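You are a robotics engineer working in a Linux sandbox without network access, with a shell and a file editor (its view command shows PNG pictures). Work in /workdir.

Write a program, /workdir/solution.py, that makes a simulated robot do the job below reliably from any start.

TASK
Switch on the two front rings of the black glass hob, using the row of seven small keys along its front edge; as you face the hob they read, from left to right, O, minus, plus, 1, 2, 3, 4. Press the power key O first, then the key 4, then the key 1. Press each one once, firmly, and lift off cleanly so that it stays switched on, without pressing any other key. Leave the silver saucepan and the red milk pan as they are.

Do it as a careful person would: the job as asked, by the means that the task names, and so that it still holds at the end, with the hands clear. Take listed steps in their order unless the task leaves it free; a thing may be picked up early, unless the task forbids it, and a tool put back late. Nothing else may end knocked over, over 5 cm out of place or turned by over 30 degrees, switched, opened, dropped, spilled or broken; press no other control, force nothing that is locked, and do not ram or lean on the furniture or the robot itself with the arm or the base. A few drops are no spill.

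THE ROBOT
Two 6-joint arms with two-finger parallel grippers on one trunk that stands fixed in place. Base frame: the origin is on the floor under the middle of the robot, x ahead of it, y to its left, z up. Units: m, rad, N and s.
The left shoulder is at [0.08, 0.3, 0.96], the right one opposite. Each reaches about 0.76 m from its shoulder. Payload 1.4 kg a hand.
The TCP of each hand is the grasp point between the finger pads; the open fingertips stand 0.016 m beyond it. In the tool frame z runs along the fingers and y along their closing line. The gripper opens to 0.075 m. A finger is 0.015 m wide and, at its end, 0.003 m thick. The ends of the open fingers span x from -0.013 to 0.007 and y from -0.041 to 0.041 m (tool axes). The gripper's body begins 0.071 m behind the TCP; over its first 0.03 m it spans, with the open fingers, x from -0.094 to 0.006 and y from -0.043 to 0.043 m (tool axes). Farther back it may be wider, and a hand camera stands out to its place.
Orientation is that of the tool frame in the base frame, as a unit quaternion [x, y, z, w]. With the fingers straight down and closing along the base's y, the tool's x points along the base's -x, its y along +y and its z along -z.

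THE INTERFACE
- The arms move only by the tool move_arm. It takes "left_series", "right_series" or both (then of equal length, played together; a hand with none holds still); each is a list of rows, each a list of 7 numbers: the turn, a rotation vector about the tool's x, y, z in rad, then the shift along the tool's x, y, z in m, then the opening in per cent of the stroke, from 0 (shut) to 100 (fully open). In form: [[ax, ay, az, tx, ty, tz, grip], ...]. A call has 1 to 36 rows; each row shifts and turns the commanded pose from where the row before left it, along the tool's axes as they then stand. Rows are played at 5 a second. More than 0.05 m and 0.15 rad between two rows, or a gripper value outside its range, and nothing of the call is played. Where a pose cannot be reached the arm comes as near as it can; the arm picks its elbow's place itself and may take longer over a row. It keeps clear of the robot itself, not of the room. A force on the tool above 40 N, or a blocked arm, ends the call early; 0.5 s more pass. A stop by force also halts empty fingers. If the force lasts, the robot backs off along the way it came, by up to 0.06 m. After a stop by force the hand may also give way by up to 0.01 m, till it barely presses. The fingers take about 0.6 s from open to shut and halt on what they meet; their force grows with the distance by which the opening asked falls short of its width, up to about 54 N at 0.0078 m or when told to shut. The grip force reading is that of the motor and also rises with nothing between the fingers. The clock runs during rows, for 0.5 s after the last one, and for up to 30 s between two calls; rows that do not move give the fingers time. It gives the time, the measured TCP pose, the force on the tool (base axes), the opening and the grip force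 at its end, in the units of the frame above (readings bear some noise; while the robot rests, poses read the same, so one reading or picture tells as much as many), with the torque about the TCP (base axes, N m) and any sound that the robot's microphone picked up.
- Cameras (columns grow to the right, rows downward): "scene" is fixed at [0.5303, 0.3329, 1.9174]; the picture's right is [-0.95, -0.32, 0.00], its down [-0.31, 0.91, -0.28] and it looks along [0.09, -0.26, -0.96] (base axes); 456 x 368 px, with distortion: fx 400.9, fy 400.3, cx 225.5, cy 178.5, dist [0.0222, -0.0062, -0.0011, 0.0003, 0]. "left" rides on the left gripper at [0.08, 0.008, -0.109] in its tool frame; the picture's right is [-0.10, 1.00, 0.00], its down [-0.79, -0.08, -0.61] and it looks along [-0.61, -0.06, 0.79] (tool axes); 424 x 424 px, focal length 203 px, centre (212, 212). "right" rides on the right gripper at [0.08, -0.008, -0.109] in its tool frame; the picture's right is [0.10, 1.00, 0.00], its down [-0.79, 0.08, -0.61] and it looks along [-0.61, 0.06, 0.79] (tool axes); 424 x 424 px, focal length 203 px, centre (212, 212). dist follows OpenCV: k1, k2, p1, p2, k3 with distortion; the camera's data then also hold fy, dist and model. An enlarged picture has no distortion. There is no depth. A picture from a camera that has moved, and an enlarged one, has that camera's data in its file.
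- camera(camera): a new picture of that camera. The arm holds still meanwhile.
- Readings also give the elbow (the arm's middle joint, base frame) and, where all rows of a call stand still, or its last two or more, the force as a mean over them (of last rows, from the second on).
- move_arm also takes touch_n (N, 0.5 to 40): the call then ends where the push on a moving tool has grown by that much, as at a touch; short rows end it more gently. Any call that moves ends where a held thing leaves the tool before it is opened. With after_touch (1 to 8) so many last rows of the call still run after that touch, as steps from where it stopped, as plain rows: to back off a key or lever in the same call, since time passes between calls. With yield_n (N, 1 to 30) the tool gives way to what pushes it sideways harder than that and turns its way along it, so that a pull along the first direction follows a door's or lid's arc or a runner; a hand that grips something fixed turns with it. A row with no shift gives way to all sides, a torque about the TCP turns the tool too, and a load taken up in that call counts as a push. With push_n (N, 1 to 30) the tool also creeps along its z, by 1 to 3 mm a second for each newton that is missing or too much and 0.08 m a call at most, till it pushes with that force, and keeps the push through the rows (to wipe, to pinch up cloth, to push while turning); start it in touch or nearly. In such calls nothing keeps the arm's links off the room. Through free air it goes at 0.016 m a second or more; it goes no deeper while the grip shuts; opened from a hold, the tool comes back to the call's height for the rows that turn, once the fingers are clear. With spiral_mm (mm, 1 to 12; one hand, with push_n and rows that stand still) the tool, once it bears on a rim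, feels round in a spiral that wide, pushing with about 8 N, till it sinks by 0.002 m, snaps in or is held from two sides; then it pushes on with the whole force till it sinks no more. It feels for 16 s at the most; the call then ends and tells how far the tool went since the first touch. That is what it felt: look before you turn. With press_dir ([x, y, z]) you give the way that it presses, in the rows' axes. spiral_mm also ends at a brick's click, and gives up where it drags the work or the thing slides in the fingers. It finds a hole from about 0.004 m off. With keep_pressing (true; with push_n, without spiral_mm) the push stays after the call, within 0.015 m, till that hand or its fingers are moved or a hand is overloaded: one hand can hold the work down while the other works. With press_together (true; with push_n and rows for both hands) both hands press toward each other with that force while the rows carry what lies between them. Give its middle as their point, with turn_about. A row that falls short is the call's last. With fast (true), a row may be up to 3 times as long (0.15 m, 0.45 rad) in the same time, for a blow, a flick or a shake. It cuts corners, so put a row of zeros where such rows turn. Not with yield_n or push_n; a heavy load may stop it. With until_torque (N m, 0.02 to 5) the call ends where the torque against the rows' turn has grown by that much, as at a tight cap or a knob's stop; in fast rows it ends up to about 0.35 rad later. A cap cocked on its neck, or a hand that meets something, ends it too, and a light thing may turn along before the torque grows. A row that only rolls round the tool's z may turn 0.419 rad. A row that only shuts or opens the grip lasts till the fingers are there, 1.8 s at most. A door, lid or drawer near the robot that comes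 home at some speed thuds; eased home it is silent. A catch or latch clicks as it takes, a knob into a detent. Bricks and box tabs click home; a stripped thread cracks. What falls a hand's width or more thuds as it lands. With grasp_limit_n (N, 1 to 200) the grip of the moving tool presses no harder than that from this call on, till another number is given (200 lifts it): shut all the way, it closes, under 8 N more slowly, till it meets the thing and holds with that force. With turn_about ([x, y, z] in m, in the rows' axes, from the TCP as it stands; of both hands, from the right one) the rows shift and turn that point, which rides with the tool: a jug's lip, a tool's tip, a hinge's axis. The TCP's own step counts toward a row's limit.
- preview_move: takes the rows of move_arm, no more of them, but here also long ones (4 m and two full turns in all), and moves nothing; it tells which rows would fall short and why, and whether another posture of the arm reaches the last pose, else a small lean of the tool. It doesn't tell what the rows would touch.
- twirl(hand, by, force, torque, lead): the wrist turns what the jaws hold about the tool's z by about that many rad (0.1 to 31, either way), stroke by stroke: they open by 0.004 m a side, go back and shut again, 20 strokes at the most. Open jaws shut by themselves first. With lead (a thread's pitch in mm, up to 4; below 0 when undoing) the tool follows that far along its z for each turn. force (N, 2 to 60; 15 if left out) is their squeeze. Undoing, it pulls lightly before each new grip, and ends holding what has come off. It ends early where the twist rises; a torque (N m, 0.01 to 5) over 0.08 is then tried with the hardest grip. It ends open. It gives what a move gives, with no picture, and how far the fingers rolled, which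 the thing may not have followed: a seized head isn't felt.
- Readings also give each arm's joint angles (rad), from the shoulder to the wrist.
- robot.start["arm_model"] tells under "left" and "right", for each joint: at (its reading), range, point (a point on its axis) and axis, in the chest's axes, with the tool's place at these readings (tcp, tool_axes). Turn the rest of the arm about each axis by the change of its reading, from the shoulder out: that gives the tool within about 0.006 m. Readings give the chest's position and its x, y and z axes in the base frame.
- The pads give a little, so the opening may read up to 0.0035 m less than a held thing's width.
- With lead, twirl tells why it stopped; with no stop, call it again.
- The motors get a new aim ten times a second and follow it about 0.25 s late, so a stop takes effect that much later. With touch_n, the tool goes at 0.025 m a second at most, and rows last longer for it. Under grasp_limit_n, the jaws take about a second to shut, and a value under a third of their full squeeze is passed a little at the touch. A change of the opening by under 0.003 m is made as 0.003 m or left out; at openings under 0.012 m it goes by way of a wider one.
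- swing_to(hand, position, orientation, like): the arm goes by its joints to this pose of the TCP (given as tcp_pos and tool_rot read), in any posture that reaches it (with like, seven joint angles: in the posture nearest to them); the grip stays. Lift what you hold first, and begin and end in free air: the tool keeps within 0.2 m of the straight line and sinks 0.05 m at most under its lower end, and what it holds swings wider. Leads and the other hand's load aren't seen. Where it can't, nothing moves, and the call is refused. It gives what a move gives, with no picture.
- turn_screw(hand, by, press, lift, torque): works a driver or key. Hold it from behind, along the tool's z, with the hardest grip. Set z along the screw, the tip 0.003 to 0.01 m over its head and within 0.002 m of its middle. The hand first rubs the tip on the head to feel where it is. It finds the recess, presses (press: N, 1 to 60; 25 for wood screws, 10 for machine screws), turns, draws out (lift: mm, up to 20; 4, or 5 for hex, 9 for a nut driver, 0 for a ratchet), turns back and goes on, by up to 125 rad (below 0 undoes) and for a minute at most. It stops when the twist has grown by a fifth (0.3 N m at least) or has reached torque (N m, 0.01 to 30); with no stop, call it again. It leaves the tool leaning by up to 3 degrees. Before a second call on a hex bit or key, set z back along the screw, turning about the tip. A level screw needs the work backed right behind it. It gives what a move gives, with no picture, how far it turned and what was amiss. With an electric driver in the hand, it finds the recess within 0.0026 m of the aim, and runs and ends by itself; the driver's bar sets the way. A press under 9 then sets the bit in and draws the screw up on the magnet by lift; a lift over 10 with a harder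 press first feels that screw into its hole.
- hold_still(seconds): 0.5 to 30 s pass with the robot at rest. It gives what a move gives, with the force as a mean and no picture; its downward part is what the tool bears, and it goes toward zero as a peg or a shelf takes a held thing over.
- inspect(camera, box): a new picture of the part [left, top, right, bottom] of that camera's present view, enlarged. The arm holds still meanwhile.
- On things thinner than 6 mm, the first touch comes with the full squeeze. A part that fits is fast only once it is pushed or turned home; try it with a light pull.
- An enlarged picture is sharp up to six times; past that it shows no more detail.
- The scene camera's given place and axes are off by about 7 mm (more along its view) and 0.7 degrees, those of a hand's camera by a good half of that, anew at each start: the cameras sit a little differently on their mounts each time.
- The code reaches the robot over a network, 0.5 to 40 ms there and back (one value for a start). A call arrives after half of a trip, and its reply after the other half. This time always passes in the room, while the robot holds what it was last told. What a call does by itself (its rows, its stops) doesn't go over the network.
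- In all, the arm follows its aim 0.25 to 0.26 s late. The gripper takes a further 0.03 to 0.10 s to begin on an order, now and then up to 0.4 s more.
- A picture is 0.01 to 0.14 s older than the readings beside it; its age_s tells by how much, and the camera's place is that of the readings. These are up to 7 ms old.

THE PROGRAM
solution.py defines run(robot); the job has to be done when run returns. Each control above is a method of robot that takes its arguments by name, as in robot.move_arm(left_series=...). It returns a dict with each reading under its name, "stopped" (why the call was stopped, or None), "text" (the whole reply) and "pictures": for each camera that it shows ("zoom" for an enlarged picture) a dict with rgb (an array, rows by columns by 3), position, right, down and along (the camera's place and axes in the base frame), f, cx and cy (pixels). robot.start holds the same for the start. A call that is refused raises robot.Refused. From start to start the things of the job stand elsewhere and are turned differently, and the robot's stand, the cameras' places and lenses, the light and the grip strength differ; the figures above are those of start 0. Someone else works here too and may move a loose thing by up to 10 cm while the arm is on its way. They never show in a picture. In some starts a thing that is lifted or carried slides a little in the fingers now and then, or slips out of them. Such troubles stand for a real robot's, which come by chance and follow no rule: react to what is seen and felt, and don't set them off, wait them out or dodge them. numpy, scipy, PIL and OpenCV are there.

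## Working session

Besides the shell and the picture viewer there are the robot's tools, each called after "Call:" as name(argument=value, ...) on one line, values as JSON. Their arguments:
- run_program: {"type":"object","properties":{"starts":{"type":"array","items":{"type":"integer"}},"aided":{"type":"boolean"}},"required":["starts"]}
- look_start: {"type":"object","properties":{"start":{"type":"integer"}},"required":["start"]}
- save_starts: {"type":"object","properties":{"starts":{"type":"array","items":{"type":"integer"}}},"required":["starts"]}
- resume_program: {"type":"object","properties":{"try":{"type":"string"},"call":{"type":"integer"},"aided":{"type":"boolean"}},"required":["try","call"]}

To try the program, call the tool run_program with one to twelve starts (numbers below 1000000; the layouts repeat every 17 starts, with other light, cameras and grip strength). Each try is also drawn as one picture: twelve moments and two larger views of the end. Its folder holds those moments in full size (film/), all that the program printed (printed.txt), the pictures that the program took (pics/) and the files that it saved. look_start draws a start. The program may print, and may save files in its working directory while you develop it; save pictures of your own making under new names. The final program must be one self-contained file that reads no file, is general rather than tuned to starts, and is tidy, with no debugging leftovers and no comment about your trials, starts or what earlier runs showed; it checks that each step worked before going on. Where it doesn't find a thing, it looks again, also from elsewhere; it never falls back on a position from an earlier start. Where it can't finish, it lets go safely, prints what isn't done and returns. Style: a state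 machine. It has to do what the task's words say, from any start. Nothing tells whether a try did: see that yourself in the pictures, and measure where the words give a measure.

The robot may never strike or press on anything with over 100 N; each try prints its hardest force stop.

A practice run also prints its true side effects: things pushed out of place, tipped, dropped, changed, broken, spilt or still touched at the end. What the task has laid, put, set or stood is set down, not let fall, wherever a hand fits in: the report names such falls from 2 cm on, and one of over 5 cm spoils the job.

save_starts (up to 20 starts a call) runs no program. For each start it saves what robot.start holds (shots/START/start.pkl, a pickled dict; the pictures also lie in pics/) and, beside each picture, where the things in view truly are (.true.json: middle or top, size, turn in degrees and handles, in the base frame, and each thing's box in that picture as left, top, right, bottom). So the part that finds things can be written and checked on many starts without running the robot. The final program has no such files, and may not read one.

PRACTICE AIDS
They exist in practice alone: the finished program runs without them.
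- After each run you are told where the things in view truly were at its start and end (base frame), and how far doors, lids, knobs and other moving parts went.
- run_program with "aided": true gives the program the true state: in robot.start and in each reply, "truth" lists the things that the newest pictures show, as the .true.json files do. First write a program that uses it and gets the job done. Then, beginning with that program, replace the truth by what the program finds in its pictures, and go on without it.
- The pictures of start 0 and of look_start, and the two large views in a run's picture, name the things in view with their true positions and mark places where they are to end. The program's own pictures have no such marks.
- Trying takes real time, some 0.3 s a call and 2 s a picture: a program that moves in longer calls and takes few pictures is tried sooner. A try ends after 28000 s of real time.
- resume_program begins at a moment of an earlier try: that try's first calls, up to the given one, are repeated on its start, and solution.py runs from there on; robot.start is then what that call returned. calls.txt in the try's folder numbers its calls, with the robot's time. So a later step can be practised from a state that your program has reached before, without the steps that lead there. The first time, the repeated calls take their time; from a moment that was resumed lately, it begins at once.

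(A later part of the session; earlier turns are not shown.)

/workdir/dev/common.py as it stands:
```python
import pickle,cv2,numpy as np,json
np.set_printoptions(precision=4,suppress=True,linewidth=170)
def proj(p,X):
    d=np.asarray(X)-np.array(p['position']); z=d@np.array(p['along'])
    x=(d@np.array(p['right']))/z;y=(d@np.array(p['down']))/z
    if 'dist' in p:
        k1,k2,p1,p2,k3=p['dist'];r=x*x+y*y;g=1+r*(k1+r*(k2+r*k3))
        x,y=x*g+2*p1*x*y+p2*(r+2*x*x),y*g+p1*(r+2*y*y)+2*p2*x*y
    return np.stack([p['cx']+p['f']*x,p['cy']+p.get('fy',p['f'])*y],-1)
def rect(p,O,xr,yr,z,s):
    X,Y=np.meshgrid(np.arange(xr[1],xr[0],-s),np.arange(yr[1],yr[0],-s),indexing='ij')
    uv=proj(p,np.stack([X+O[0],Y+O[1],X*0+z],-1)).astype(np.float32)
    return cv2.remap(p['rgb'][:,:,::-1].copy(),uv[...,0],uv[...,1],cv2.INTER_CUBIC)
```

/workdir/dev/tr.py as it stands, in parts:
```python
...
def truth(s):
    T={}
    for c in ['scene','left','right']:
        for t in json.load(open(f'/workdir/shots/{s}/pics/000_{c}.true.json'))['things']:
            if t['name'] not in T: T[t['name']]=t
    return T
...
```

View /workdir/dev/a.png

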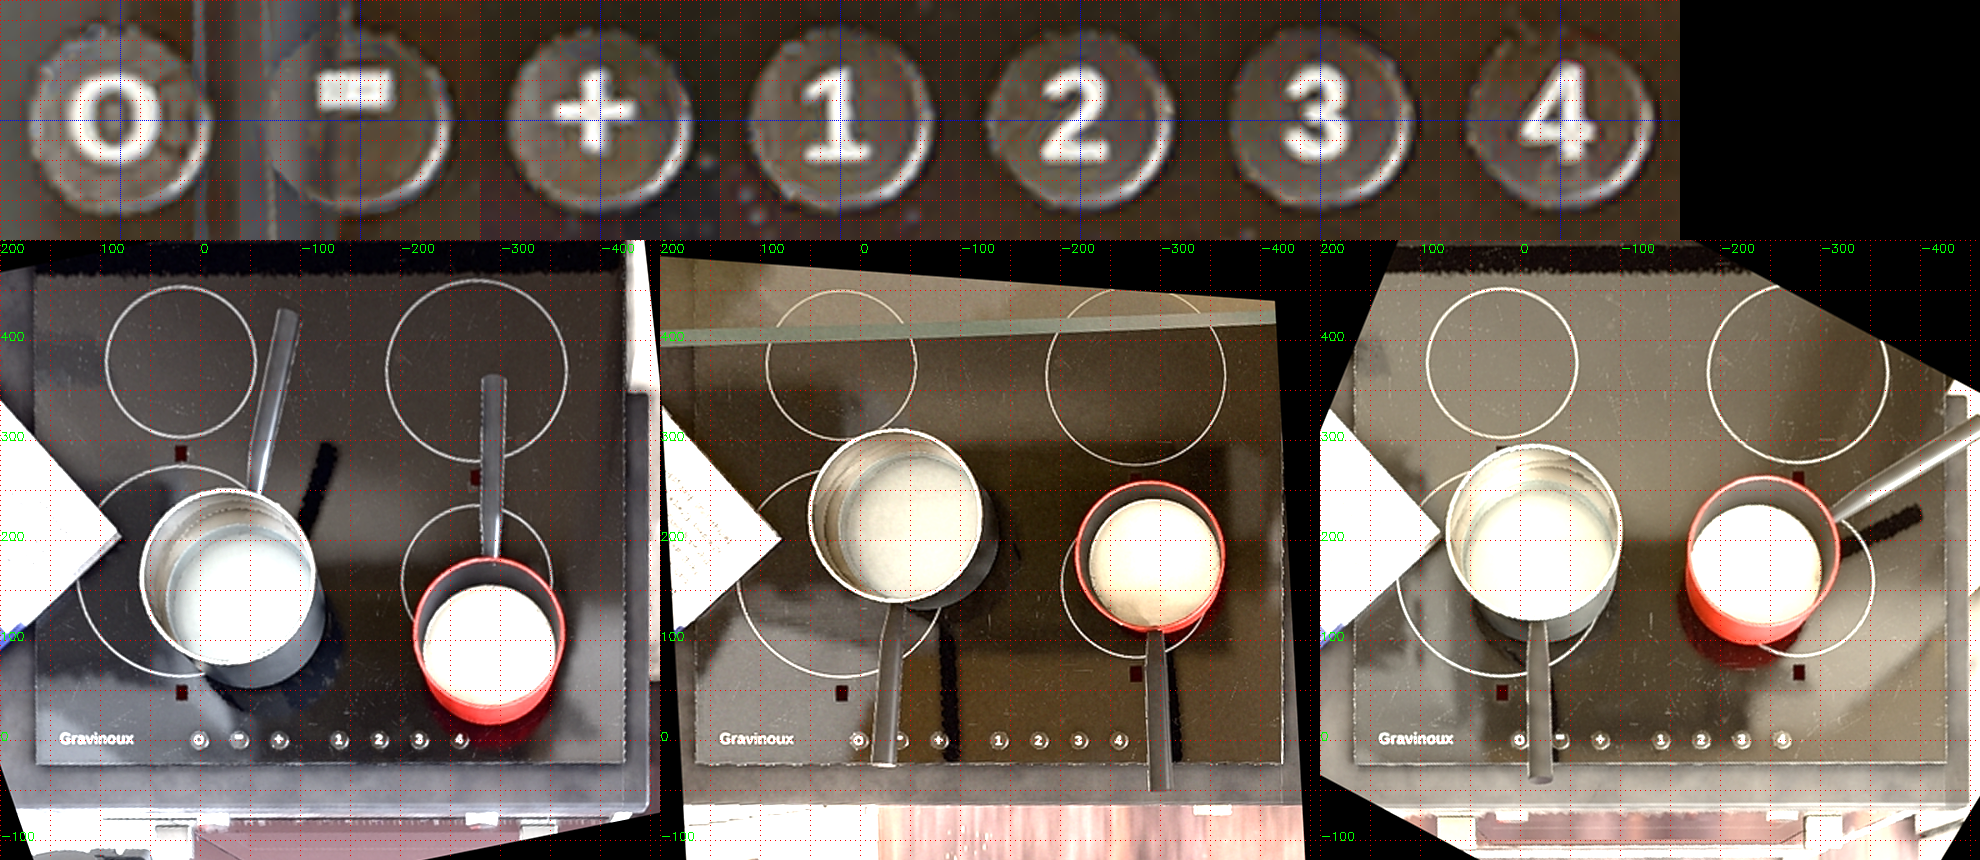

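```bash
cd /workdir; mkdir -p src; cat > src/a_head.py <<'E'
"""Switch on the hob's two front rings by pressing its keys O, 4 and 1.

The scene camera finds the row of keys and the two pans.  For each key a hand
pose is chosen that keeps clear of the pans and their handles, the hand camera
steers the shut fingertips over the key, and the press is confirmed by the
key's click and by the glow of its ring.

Hob frame: origin on top of the key O, x towards the back, y to the left, z up.
"""
import itertools
from collections import namedtuple

import cv2
import numpy as np
from scipy.optimize import least_squares
from scipy.spatial.transform import Rotation

UP = np.array([0.0, 0.0, 1.0])

# The hob.
KEY_OFFSETS = {"O": 0.0, "-": 0.04, "+": 0.08, "1": 0.14, "2": 0.18, "3": 0.22, "4": 0.26}
KEYS = {name: np.array([0.0, -offset, 0.0]) for name, offset in KEY_OFFSETS.items()}
ROW = np.array(list(KEYS.values()))
TO_PRESS = ("O", "4", "1")
USUAL_HOB_HEIGHT = 0.913
GLASS_Z = -0.002
WORKTOP_EDGE_X = -0.068
Ring = namedtuple("Ring", "centre radius lamp")
RINGS = {"1": Ring((0.168, 0.018), 0.105, (0.047, 0.018)),
         "4": Ring((0.159, -0.277), 0.075, (0.066, -0.277))}

# The keys' legends as pen strokes in mm (right, up) from the key's middle.
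LEGENDS = {
    "O": [[(3.6 * np.cos(a) - 0.6, 3.5 * np.sin(a) + 0.1) for a in np.linspace(0, 2 * np.pi, 21)]],
    "-": [[(-3.3, 2.0), (2.2, 2.0), (2.2, 4.0), (-3.3, 4.0), (-3.3, 2.0)], [(-3.3, 3.0), (2.2, 3.0)]],
    "+": [[(-3.9, 0.8), (2.7, 0.8)], [(-0.6, 4.2), (-0.6, -2.5)]],
    "1": [[(-2.7, 2.9), (-0.1, 4.4), (-0.1, -3.2)], [(-2.8, -3.3), (2.2, -3.3)]],
    "2": [[(-2.8, 2.8), (-1.9, 4.1), (-0.3, 4.4), (1.4, 3.9), (1.8, 2.4), (0.9, 0.9),
           (-2.2, -1.8), (-2.9, -3.2), (2.1, -3.2)]],
    "3": [[(-2.7, 3.0), (-1.7, 4.2), (0.0, 4.4), (1.6, 3.7), (1.8, 2.2), (0.6, 0.8), (-0.9, 0.6),
           (0.6, 0.5), (2.0, -0.6), (2.0, -2.2), (0.8, -3.2), (-1.2, -3.2), (-2.8, -2.0)]],
    "4": [[(1.2, -3.5), (1.2, 4.6), (0.6, 4.5), (-3.2, -1.4), (2.7, -1.4)]],
}
E
cat > src/b_geom.py <<'E'


# ---------------------------------------------------------------- geometry

class Pose:
    """A rigid transform: a rotation matrix and a shift."""

    def __init__(self, rot, pos):
        self.rot = np.asarray(rot, float)
        self.pos = np.asarray(pos, float)

    def __call__(self, points):
        return np.asarray(points) @ self.rot.T + self.pos

    def local(self, points):
        return (np.asarray(points) - self.pos) @ self.rot

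    def shifted(self, shift):
        return Pose(self.rot, self.pos + shift)

    def nudged(self, change, pivot):
        """Turned about pivot by the rotation vector change[:3], shifted by change[3:]."""
        turn = Rotation.from_rotvec(change[:3]).as_matrix()
        return Pose(turn @ self.rot, pivot + turn @ (self.pos - pivot) + change[3:])


def turn_z(angle):
    return Rotation.from_rotvec(angle * UP).as_matrix()


def length(vectors):
    return np.linalg.norm(vectors, axis=-1)


def unit(vectors):
    return vectors / np.maximum(length(vectors), 1e-9)[..., None]


def heading(angles):
    angles = np.asarray(angles, float)
    return np.stack([np.cos(angles), np.sin(angles), np.zeros_like(angles)], -1)


def plane_grid(xs, ys, z):
    x, y = np.meshgrid(xs, ys, indexing="ij")
    return np.stack([x, y, np.full_like(x, z)], -1)


def peaks(score, count, spacing):
    """The indices of the highest local maxima of a 2-D array, best first."""
    score = score.astype(np.float32)
    tops = np.argwhere(score >= cv2.dilate(score, np.ones((spacing, spacing), np.uint8)))
    return tops[np.argsort(-score[tuple(tops.T)])[:count]]


class View:
    """A picture together with its camera."""

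    def __init__(self, picture):
        self.rgb = np.asarray(picture["rgb"], np.float32)
        self.white = self.rgb.min(axis=2)
        axes = np.column_stack([picture[name] for name in ("right", "down", "along")])
        self.camera = Pose(Rotation.from_matrix(axes).as_matrix(), picture["position"])
        self.focal = np.array([picture["f"], picture.get("fy", picture["f"])])
        self.centre = np.array([picture["cx"], picture["cy"]]) - 0.5
        self.dist = picture.get("dist", np.zeros(5))
        self.size = np.array(self.white.shape[::-1])

    def project(self, points):
        local = self.camera.local(points)
        x, y = np.moveaxis(local[..., :2] / np.maximum(local[..., 2:], 1e-3), -1, 0)
        k1, k2, p1, p2, k3 = self.dist
        r2 = np.minimum(x * x + y * y, 2.0)
        gain = 1 + r2 * (k1 + r2 * (k2 + r2 * k3))
        bent = [x * gain + 2 * p1 * x * y + p2 * (r2 + 2 * x * x),
                y * gain + 2 * p2 * x * y + p1 * (r2 + 2 * y * y)]
        return self.centre + self.focal * np.stack(bent, -1)

    def shows(self, points):
        pixels = self.project(points)
        return np.all((pixels >= 0) & (pixels <= self.size - 1), axis=-1)

    def sample(self, image, points):
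        """The image's values at a 2-D array of points in space."""
        pixels = np.clip(self.project(points), -1e4, 1e4).astype(np.float32)
        return cv2.remap(image, pixels, None, cv2.INTER_LINEAR, borderMode=cv2.BORDER_REPLICATE)

    def box_around(self, points, border):
        pixels = self.project(np.reshape(points, (-1, 3)))
        low = np.clip(pixels.min(axis=0) - border, 0, self.size - 40)
        high = np.clip(pixels.max(axis=0) + border, low + 40, self.size)
        return [int(round(value)) for value in (*low, *high)]
E
cat > src/c_row.py <<'E'


# ---------------------------------------------------------------- finding the keys

PATCH_STEP = 0.0004
LEGEND_HALF = 16
Mark = namedtuple("Mark", "key score pixel")
RowFit = namedtuple("RowFit", "hob marks")


def guess_rows(view):
    """Hob poses at which the picture has small bright spots spaced like the keys."""
    step = 0.002
    xs, ys = np.arange(0.25, 0.95, step), np.arange(-0.5, 0.75, step)
    ground = plane_grid(xs, ys, USUAL_HOB_HEIGHT)
    flat = np.log(view.sample(view.white, ground) + 30)
    around = np.zeros((17, 17), np.uint8)
    cv2.circle(around, (8, 8), 7, 1)
    smooth = cv2.GaussianBlur(flat, None, 1.3)
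    spots = np.clip(smooth - cv2.dilate(smooth, around), 0, 0.2) * view.shows(ground)
    spots = cv2.GaussianBlur(spots.astype(np.float32), None, 1.0)
    yaws = np.radians(np.arange(-30, 30.1, 1.0))
    scores = np.zeros((len(yaws),) + spots.shape, np.float32)
    for score, yaw in zip(scores, yaws):
        for dx, dy, _ in ROW @ turn_z(yaw).T / step:
            score += cv2.warpAffine(spots, np.array([[1, 0, -dy], [0, 1, -dx]]), spots.shape[::-1])
    best_yaw = yaws[scores.argmax(axis=0)]
    return [Pose(turn_z(best_yaw[i, j]), ground[i, j]) for i, j in peaks(scores.max(axis=0), 4, 15)]


def legend_template(key, pixels_per_cell):
    """The key's legend on the patch grid, blurred as the camera would show it."""
    fine, half = 4, 2 * LEGEND_HALF
    side = 2 * half + 1
    canvas = np.zeros((side * fine, side * fine), np.uint8)
    per_mm = fine * 0.001 / PATCH_STEP
    for stroke in LEGENDS[key]:
        corners = (np.array(stroke)[:, ::-1] * (1, -1) * per_mm + (side * fine - 1) / 2)[:, ::-1]
        cv2.polylines(canvas, [np.round(corners).astype(np.int32)], False, 255, int(1.9 * per_mm))
    sharp = cv2.resize(canvas, (side, side), interpolation=cv2.INTER_AREA).astype(np.float32)
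    spread = 0.6 * np.linalg.inv(pixels_per_cell.T @ pixels_per_cell) + 0.4 * np.eye(2)
    cells = np.stack(np.mgrid[-12:13, -12:13], -1)
    kernel = np.exp(-0.5 * np.einsum("ija,ab,ijb->ij", cells, np.linalg.inv(spread), cells))
    blurred = cv2.filter2D(sharp, -1, kernel / kernel.sum())
    return blurred[LEGEND_HALF:-LEGEND_HALF, LEGEND_HALF:-LEGEND_HALF]


def match_legend(view, hob, key, reach):
    """Marks for the places within reach (x, y) of the key that look like its legend."""
    nearby = view.project(hob(KEYS[key] + PATCH_STEP * np.array([[0, 0, 0], [1, 0, 0], [0, 1, 0]])))
    pixels_per_cell = (nearby[1:] - nearby[0]).T
    if np.linalg.svd(pixels_per_cell)[1][1] < 0.1:
        return []
    template = legend_template(key, pixels_per_cell)
    template = (template - template.mean()) / template.std()
    half = (np.asarray(reach) / PATCH_STEP).astype(int) + LEGEND_HALF
    grid = hob(KEYS[key] + plane_grid(*(np.arange(-n, n + 1) * PATCH_STEP for n in half), 0.0))
    patch = view.sample(view.white, grid)
    inner = np.s_[LEGEND_HALF:-LEGEND_HALF, LEGEND_HALF:-LEGEND_HALF]
    variance = (cv2.blur(patch ** 2, template.shape) - cv2.blur(patch, template.shape) ** 2)[inner]
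    score = cv2.matchTemplate(patch, template, cv2.TM_CCORR) / template.size / np.sqrt(variance + 150)
    score *= cv2.erode(view.shows(grid).astype(np.uint8), np.ones(template.shape, np.uint8))[inner]
    marks = []
    for i, j in peaks(score, 5, 11):
        if score[i, j] > 0.55 and 0 < i < score.shape[0] - 1 and 0 < j < score.shape[1] - 1:
            weights = np.maximum(score[i - 1:i + 2, j - 1:j + 2] - score[i, j] + 0.05, 0)
            place = np.average(grid[inner][i - 1:i + 2, j - 1:j + 2], axis=(0, 1), weights=weights)
            marks.append(Mark(key, score[i, j], view.project(place)))
    return marks


def consistent_marks(marks, expected, slopes, spread, noise):
    """The best set of marks, one a key, that a single likely change of pose explains."""
    best, best_gain = [], 0.0
    for seed in marks:
        change, cov = np.zeros(6), np.diag(spread ** 2)
        chosen, total, options = [], 0.0, [seed]
        while options:
            rated = []
            for mark in options:
                slope = slopes[mark.key]
                miss = mark.pixel - expected[mark.key] - slope @ change
                weight = np.linalg.inv(slope @ cov @ slope.T + noise ** 2 * np.eye(2))
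                gain = mark.score - 0.5 - 0.025 * miss @ weight @ miss
                rated.append((gain, mark, miss, cov @ slope.T @ weight))
            gain, mark, miss, kalman = max(rated, key=lambda entry: entry[0])
            if gain < 0 and chosen:
                break
            change, cov = change + kalman @ miss, cov - kalman @ slopes[mark.key] @ cov
            chosen.append(mark)
            total += gain
            options = [other for other in marks if all(other.key != used.key for used in chosen)]
        if total > best_gain:
            best, best_gain = chosen, total
    return best


def fit_row(view, hob, pivot, spread):
    """Correct the hob's pose so that its keys fall on their legends in the picture.

    spread gives the expected error of the pose: three turns about pivot, three shifts.
    """
    spread = np.asarray(spread, float)
    noise = max(0.5, 0.0003 * view.focal[0] / length(hob(ROW[3]) - view.camera.pos))

    def pixels(change, keys):
        return view.project(hob.nudged(change, pivot)([KEYS[key] for key in keys]))

    def misses(change):
        seen = np.array([mark.pixel for mark in marks])
        errors = (pixels(change, [mark.key for mark in marks]) - seen) / noise
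        return np.concatenate([errors.ravel(), change / spread])

    change, marks = np.zeros(6), []
    for reach, slack in (((0.05, 0.035), 2.5), ((0.008, 0.008), 1.5)):
        fitted = hob.nudged(change, pivot)
        marks = [mark for key in KEYS for mark in match_legend(view, fitted, key, reach)]
        now = pixels(change, KEYS)
        slopes = np.stack([(pixels(change + step, KEYS) - now) / 1e-4 for step in 1e-4 * np.eye(6)], -1)
        marks = consistent_marks(marks, dict(zip(KEYS, now - slopes @ change)),
                                 dict(zip(KEYS, slopes)), spread, slack * noise)
        if not marks:
            return RowFit(hob, [])
        change = least_squares(misses, change, x_scale=spread).x
    return RowFit(hob.nudged(change, pivot), marks)


def sure_keys(fit):
    return [mark.key for mark in fit.marks if mark.score > 0.7]
E
cat > dev/build.sh <<'E'
cd /workdir; cat src/[a-z]_*.py > dev/sol.py
E
sh dev/build.sh; cat > dev/t_row.py <<'E'
from common import *
import sol,time,glob,tr
from sol import *
for s in sorted(int(x.split('/')[-1]) for x in glob.glob('shots/*')):
    d=pickle.load(open(f'shots/{s}/start.pkl','rb'));T=tr.truth(s)
    O=np.array(T['hob one zone key']['handles'][0])+[0,0.14,0]
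    t=time.time();g=guess_rows(View(d['pictures']['scene']))
    print(s,[int(1000*length(h.pos-O)) for h in g],g[0].pos-O,round(np.degrees(np.arctan2(g[0].rot[1,0],g[0].rot[0,0])),1),round(time.time()-t,2),d['pictures']['scene']['position'])
for s in [1,2,13]:
    D=pickle.load(open(f'runs/005_start{s}/data.pkl','rb'))
    O=np.array(D['truth']['hob power key']['handles'][0])
    g=guess_rows(View(D['scene']))
    for h in g:
        t=time.time();f=fit_row(View(D['row']),h,h(ROW[3]),[0.01,0.01,0.03,0.01,0.01,0.012])
        print(s,h.pos-O,f.hob.pos-O,[(m.key,round(float(m.score),2)) for m in f.marks],round(time.time()-t,2))
    for k in ['hand_view','tip_shut']:
        v=View(D[k]);f=fit_row(v,Pose(np.eye(3),O),v.camera.pos,[0.05]*3+[0.01]*3)
        print('  hand',f.hob.pos-O,f.hob(ROW[-1])-O-ROW[-1],[(m.key,round(float(m.score),2)) for m in f.marks])
E
python3 dev/t_row.py
```

```text
0 [6, 42, 38, 82] [0.006 0.002 0.   ] 0.0 0.62 [0.5303 0.3329 1.9174]
1 [10, 50, 30, 70] [ 0.002 -0.01   0.   ] 0.0 0.41 [0.2347 0.0108 1.9118]
2 [8, 48, 32, 148] [ 0.004 -0.008  0.   ] 0.0 0.38 [ 0.5941 -0.1369  1.9397]
3 [6, 38, 42, 78] [ 0.006 -0.002  0.   ] -1.0 0.43 [0.3719 0.2354 1.9158]
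4 [16, 56, 24, 124] [ 0.004 -0.016  0.   ] -1.0 0.41 [0.4122 0.4405 2.2666]
5 [16, 56, 24, 196] [ 0.002 -0.016  0.   ] 0.0 0.49 [ 0.4396 -0.0448  1.9803]
6 [18, 50, 31, 190] [-0.014 -0.012  0.   ] 1.0 0.43 [ 0.605  -0.4331  2.241 ]
7 [5, 40, 40, 140] [-0.006  0.     0.   ] 0.0 0.45 [0.4913 0.2823 1.93  ]
8 [8, 44, 36, 76] [-0.008 -0.004  0.   ] 0.0 0.37 [0.5218 0.179  1.9605]
9 [6, 34, 46, 174] [-0.002  0.006  0.   ] 0.0 0.35 [ 0.5077 -0.1346  1.9348]
10 [7, 46, 34, 74] [-0.004 -0.006  0.   ] -1.0 0.47 [ 0.2409 -0.0179  1.9142]
11 [8, 46, 34, 188] [-0.006 -0.006  0.   ] 0.0 0.44 [ 0.5951 -0.0434  1.981 ]
12 [4, 39, 42, 179] [-0.004  0.002  0.   ] 1.0 0.41 [0.4711 0.0617 1.9654]
13 [9, 40, 41, 140] [-0.01  0.    0.  ] 0.0 0.38 [0.349  0.1782 1.8907]
14 [8, 36, 44, 174] [0.008 0.004 0.   ] -1.0 0.39 [0.4383 0.0686 1.9366]
15 [8, 32, 48, 172] [0.004 0.008 0.   ] 0.0 0.38 [0.4781 0.0007 1.9352]
16 [19, 23, 58, 164] [0.008 0.018 0.   ] -1.0 0.4 [0.4205 0.0843 1.9629]
1 [ 0.002 -0.01   0.   ] [ 0.0031 -0.0084 -0.0019] [('1', 0.87), ('2', 0.92), ('3', 0.9), ('O', 0.9), ('4', 0.87), ('+', 0.86), ('-', 0.85)] 0.12
1 [ 0.004 -0.05   0.   ] [-0.0004 -0.0486 -0.0002] [('-', 0.67), ('2', 0.79), ('1', 0.76), ('3', 0.64)] 0.12
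1 [0.002 0.03  0.   ] [ 0.0065  0.0318 -0.0026] [('4', 0.66), ('3', 0.81), ('2', 0.69), ('+', 0.7)] 0.11
1 [0.002 0.07  0.   ] [0.003  0.0705 0.0115] [('4', 0.64), ('3', 0.72)] 0.11
  hand [-0.0025 -0.0032 -0.0076] [-0.0003 -0.0032 -0.0072] [('O', 0.88), ('-', 0.92), ('3', 0.9), ('2', 0.88), ('+', 0.89), ('1', 0.87), ('4', 0.84)]
  hand [-0.002  -0.0047 -0.0099] [ 0.0006 -0.0047 -0.0075] [('1', 0.88), ('O', 0.95), ('-', 0.92), ('+', 0.91)]
2 [ 0.004 -0.008  0.   ] [ 0.0045 -0.0056 -0.0064] [('-', 0.74), ('4', 0.89), ('2', 0.9), ('3', 0.88), ('O', 0.89), ('1', 0.87), ('+', 0.85)] 0.12
2 [ 0.004 -0.048  0.   ] [ 0.0012 -0.0459 -0.0041] [('-', 0.66), ('2', 0.78), ('1', 0.75), ('3', 0.69)] 0.12
2 [0.004 0.032 0.   ] [ 0.0079  0.035  -0.0098] [('3', 0.8), ('2', 0.68), ('4', 0.66), ('+', 0.69)] 0.11
2 [ 0.004 -0.148  0.   ] [-0.0016 -0.1465  0.0004] [('-', 0.7)] 0.12
  hand [0.0059 0.0017 0.0043] [ 0.007   0.0018 -0.0032] [('-', 0.93), ('2', 0.92), ('+', 0.9), ('1', 0.89), ('4', 0.89), ('O', 0.88), ('3', 0.84)]
  hand [ 0.0046  0.0072 -0.0049] [ 0.0077  0.0074 -0.0133] [('O', 0.92), ('-', 0.94), ('1', 0.91), ('+', 0.86)]
13 [-0.01  0.    0.  ] [-0.0115  0.0011  0.0057] [('+', 0.89), ('-', 0.89), ('O', 0.89), ('1', 0.86), ('2', 0.86), ('4', 0.86), ('3', 0.85)] 0.12
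13 [-0.008 -0.04   0.   ] [-0.0147 -0.0391  0.0055] [('1', 0.72), ('2', 0.74), ('3', 0.64), ('-', 0.62)] 0.12
13 [-0.01  0.04  0.  ] [-0.0083  0.0411  0.0047] [('2', 0.68), ('3', 0.76), ('+', 0.71), ('4', 0.62)] 0.12
13 [-0.012 -0.14   0.   ] [-0.0159 -0.1397 -0.001 ] [('-', 0.6)] 0.11
  hand [-0.0091 -0.0005 -0.002 ] [-0.0038 -0.0004  0.003 ] [('-', 0.96), ('2', 0.92), ('4', 0.91), ('1', 0.89), ('3', 0.89), ('+', 0.88), ('O', 0.86)]
  hand [-0.0042 -0.0004 -0.0027] [ 0.0002 -0.0003  0.005 ] [('+', 0.75), ('O', 0.9), ('-', 0.87)]
```

```bash
cd /workdir; cat > dev/v.py <<'E'
from common import *
from sol import *
par={'milk pan':(0.07,0.078,0.222,0.064,0.089,0.011),'saucepan':(0.08,0.093,0.232,0.079,0.104,0.011)}
outs=[]
for s in [1,2,13]:
    D=pickle.load(open(f'runs/005_start{s}/data.pkl','rb'))
    O=np.array(D['truth']['hob power key']['handles'][0])
    h=guess_rows(View(D['scene']))[0]
    hs=fit_row(View(D['row']),h,h(ROW[3]),[0.01,0.01,0.03,0.01,0.01,0.012]).hob
    v=View(D['tip_open']);hh=fit_row(v,Pose(np.eye(3),O),v.camera.pos,[0.05]*3+[0.01]*3).hob
    row=[]
    for k,hob in [('milk pan',hs),('saucepan',hs),('tip_open',hh)]:
        v=View(D[k]);S=2;im=cv2.resize(D[k]['rgb'][:,:,::-1],None,fx=S,fy=S,interpolation=cv2.INTER_CUBIC)
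        def dots(P,c=(0,255,0)):
            for u in v.project(hob(P)).reshape(-1,2): cv2.circle(im,tuple(int(round(x)) for x in (u+0.5)*S-0.5),1,c,-1)
        for n,(r,hr,L,z0,z1,rh) in par.items():
            t=D['truth'][n];d=heading(np.radians(t['yaw']));c=np.array(t['centre'])-0.076*d-O;c[2]=0
            a=np.arange(0,6.28,0.2)
            dots(c+r*heading(a)+hr*UP);dots(c+r*heading(a)-0.002*UP,(255,255,0))
            A=c+r*d+z0*UP;B=c+L*d+z1*UP;ax=unit(B-A)
            P=A+np.linspace(0,1,10)[:,None]*(B-A);side=unit(np.cross(ax,P-hob.local(v.camera.pos)))
            dots(P+rh*side);dots(P-rh*side)
            e1=np.cross(ax,UP);e2=np.cross(ax,e1);a=np.arange(0,6.28,0.6)[:,None]
            dots(B+rh*(np.cos(a)*e1+np.sin(a)*e2),(255,0,255))
        cy,cx=im.shape[0]//2,im.shape[1]//2
        if k!='tip_open':
            n=k;t=D['truth'][n];u=v.project(hob(np.array(t['centre'])-O+[0,0,0.03]))*S;cx,cy=int(u[0]),int(u[1])
        else: cy+=70;cx-=50
        row.append(cv2.getRectSubPix(im,(560,460),(cx,cy)))
    outs.append(np.hstack(row))
cv2.imwrite('dev/a.png',np.vstack(outs))
E
python3 dev/v.py
```

```text
(no output)
```

View /workdir/dev/a.png

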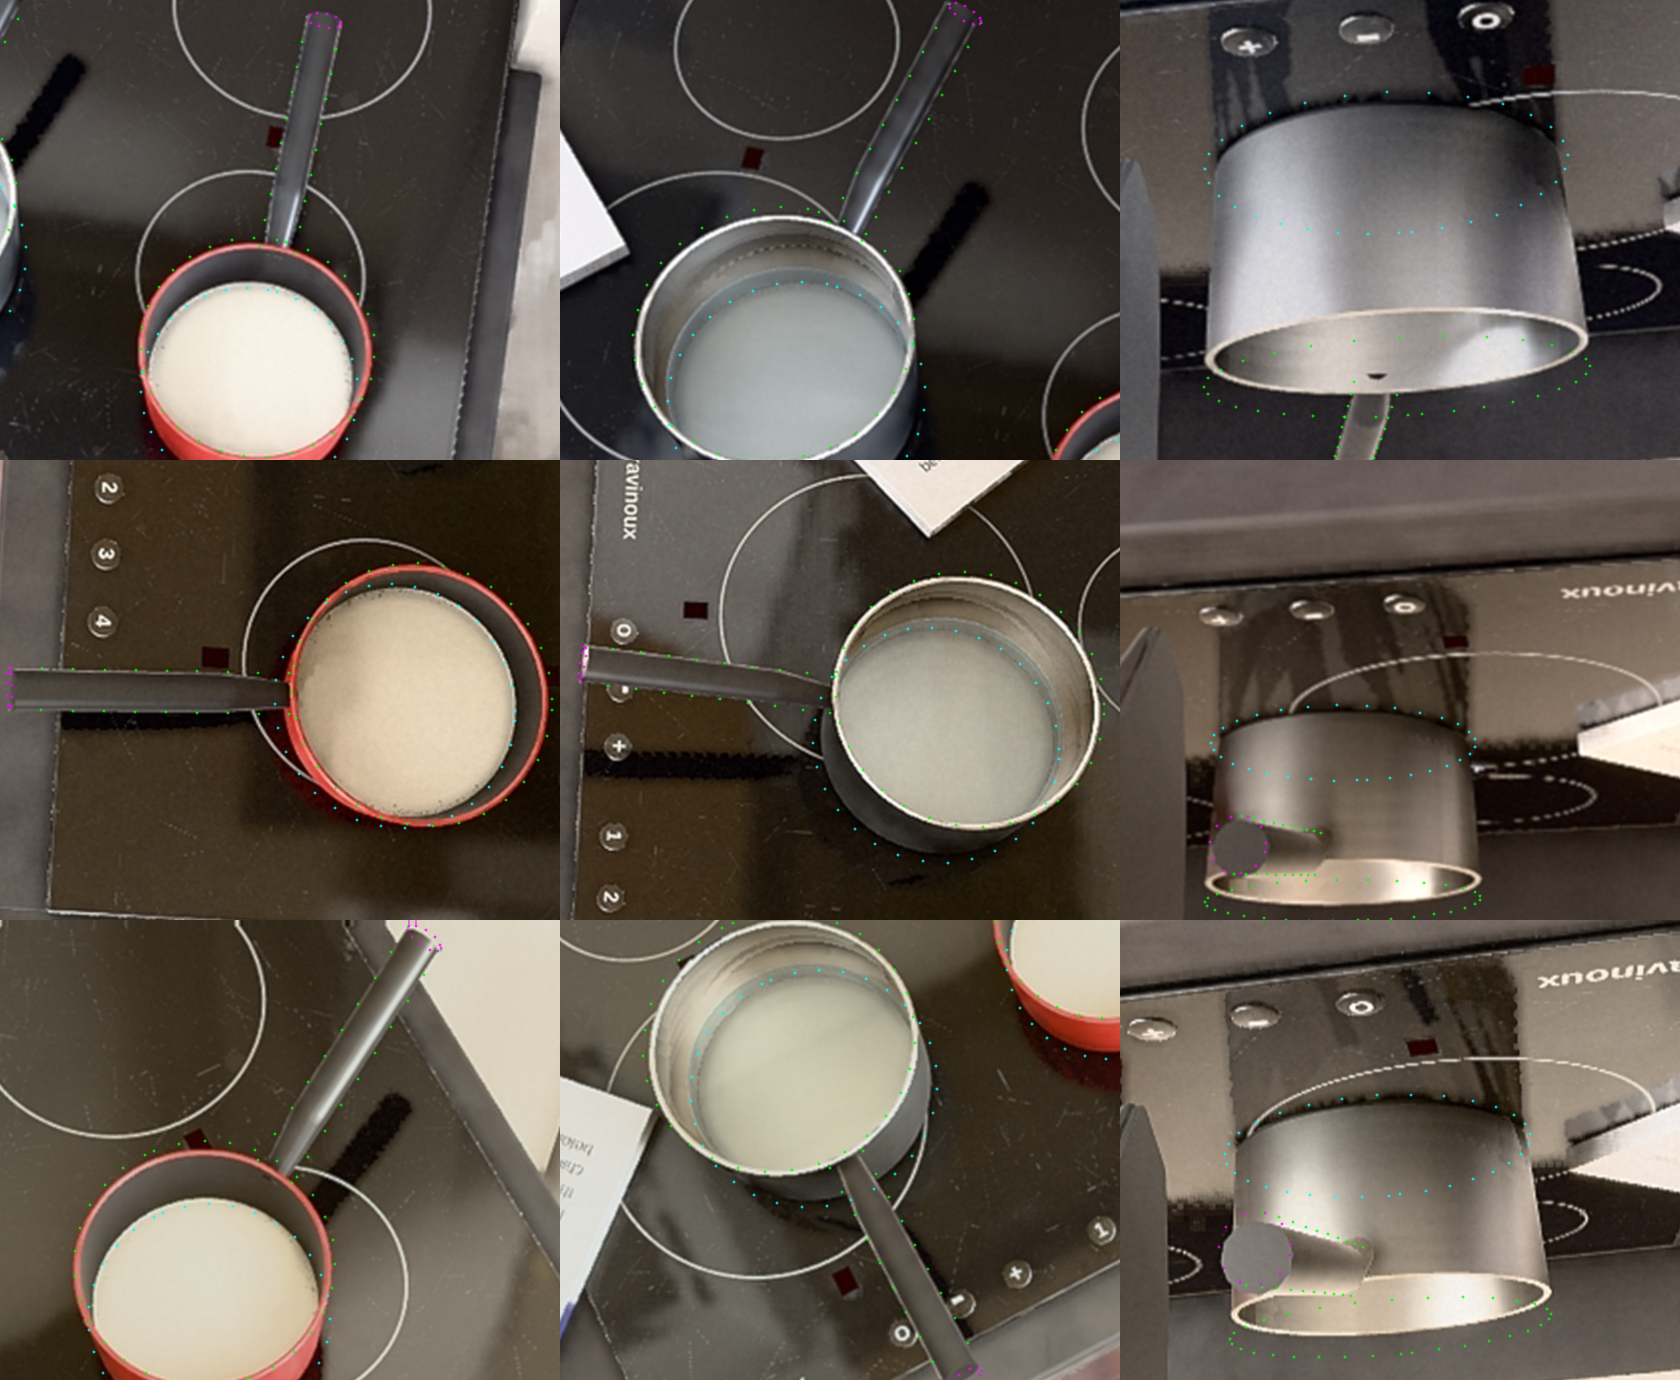

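Call:
save_starts(starts=[17,18,19,20,21,22,23,24,25,26,27,28,29,30,31,32,33,34,35,36])

```text
shots/17: start.pkl, pics/000_scene.true.json, pics/000_right.true.json, pics/000_left.true.json
shots/18: start.pkl, pics/000_scene.true.json, pics/000_right.true.json, pics/000_left.true.json
shots/19: start.pkl, pics/000_scene.true.json, pics/000_right.true.json, pics/000_left.true.json
shots/20: start.pkl, pics/000_scene.true.json, pics/000_right.true.json, pics/000_left.true.json
shots/21: start.pkl, pics/000_scene.true.json, pics/000_right.true.json, pics/000_left.true.json
shots/22: start.pkl, pics/000_scene.true.json, pics/000_right.true.json, pics/000_left.true.json
shots/23: start.pkl, pics/000_scene.true.json, pics/000_right.true.json, pics/000_left.true.json
shots/24: start.pkl, pics/000_scene.true.json, pics/000_right.true.json, pics/000_left.true.json
shots/25: start.pkl, pics/000_scene.true.json, pics/000_right.true.json, pics/000_left.true.json
shots/26: start.pkl, pics/000_scene.true.json, pics/000_right.true.json, pics/000_left.true.json
shots/27: start.pkl, pics/000_scene.true.json, pics/000_right.true.json, pics/000_left.true.json
shots/28: start.pkl, pics/000_scene.true.json, pics/000_right.true.json, pics/000_left.true.json
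shots/29: start.pkl, pics/000_scene.true.json, pics/000_right.true.json, pics/000_left.true.json
shots/30: start.pkl, pics/000_scene.true.json, pics/000_right.true.json, pics/000_left.true.json
shots/31: start.pkl, pics/000_scene.true.json, pics/000_right.true.json, pics/000_left.true.json
shots/32: start.pkl, pics/000_scene.true.json, pics/000_right.true.json, pics/000_left.true.json
shots/33: start.pkl, pics/000_scene.true.json, pics/000_right.true.json, pics/000_left.true.json
shots/34: start.pkl, pics/000_scene.true.json, pics/000_right.true.json, pics/000_left.true.json
shots/35: start.pkl, pics/000_scene.true.json, pics/000_right.true.json, pics/000_left.true.json
shots/36: start.pkl, pics/000_scene.true.json, pics/000_right.true.json, pics/000_left.true.json
```

Call:
save_starts(starts=[37,38,39,40,41,42,43,44,45,46,47,48,49,50,51,52,53,54,55,56])

```text
shots/37: start.pkl, pics/000_scene.true.json, pics/000_right.true.json, pics/000_left.true.json
shots/38: start.pkl, pics/000_scene.true.json, pics/000_right.true.json, pics/000_left.true.json
shots/39: start.pkl, pics/000_scene.true.json, pics/000_right.true.json, pics/000_left.true.json
shots/40: start.pkl, pics/000_scene.true.json, pics/000_right.true.json, pics/000_left.true.json
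shots/41: start.pkl, pics/000_scene.true.json, pics/000_right.true.json, pics/000_left.true.json
shots/42: start.pkl, pics/000_scene.true.json, pics/000_right.true.json, pics/000_left.true.json
shots/43: start.pkl, pics/000_scene.true.json, pics/000_right.true.json, pics/000_left.true.json
shots/44: start.pkl, pics/000_scene.true.json, pics/000_right.true.json, pics/000_left.true.json
shots/45: start.pkl, pics/000_scene.true.json, pics/000_right.true.json, pics/000_left.true.json
shots/46: start.pkl, pics/000_scene.true.json, pics/000_right.true.json, pics/000_left.true.json
shots/47: start.pkl, pics/000_scene.true.json, pics/000_right.true.json, pics/000_left.true.json
shots/48: start.pkl, pics/000_scene.true.json, pics/000_right.true.json, pics/000_left.true.json
shots/49: start.pkl, pics/000_scene.true.json, pics/000_right.true.json, pics/000_left.true.json
shots/50: start.pkl, pics/000_scene.true.json, pics/000_right.true.json, pics/000_left.true.json
shots/51: start.pkl, pics/000_scene.true.json, pics/000_right.true.json, pics/000_left.true.json
shots/52: start.pkl, pics/000_scene.true.json, pics/000_right.true.json, pics/000_left.true.json
shots/53: start.pkl, pics/000_scene.true.json, pics/000_right.true.json, pics/000_left.true.json
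shots/54: start.pkl, pics/000_scene.true.json, pics/000_right.true.json, pics/000_left.true.json
shots/55: start.pkl, pics/000_scene.true.json, pics/000_right.true.json, pics/000_left.true.json
shots/56: start.pkl, pics/000_scene.true.json, pics/000_right.true.json, pics/000_left.true.json
```

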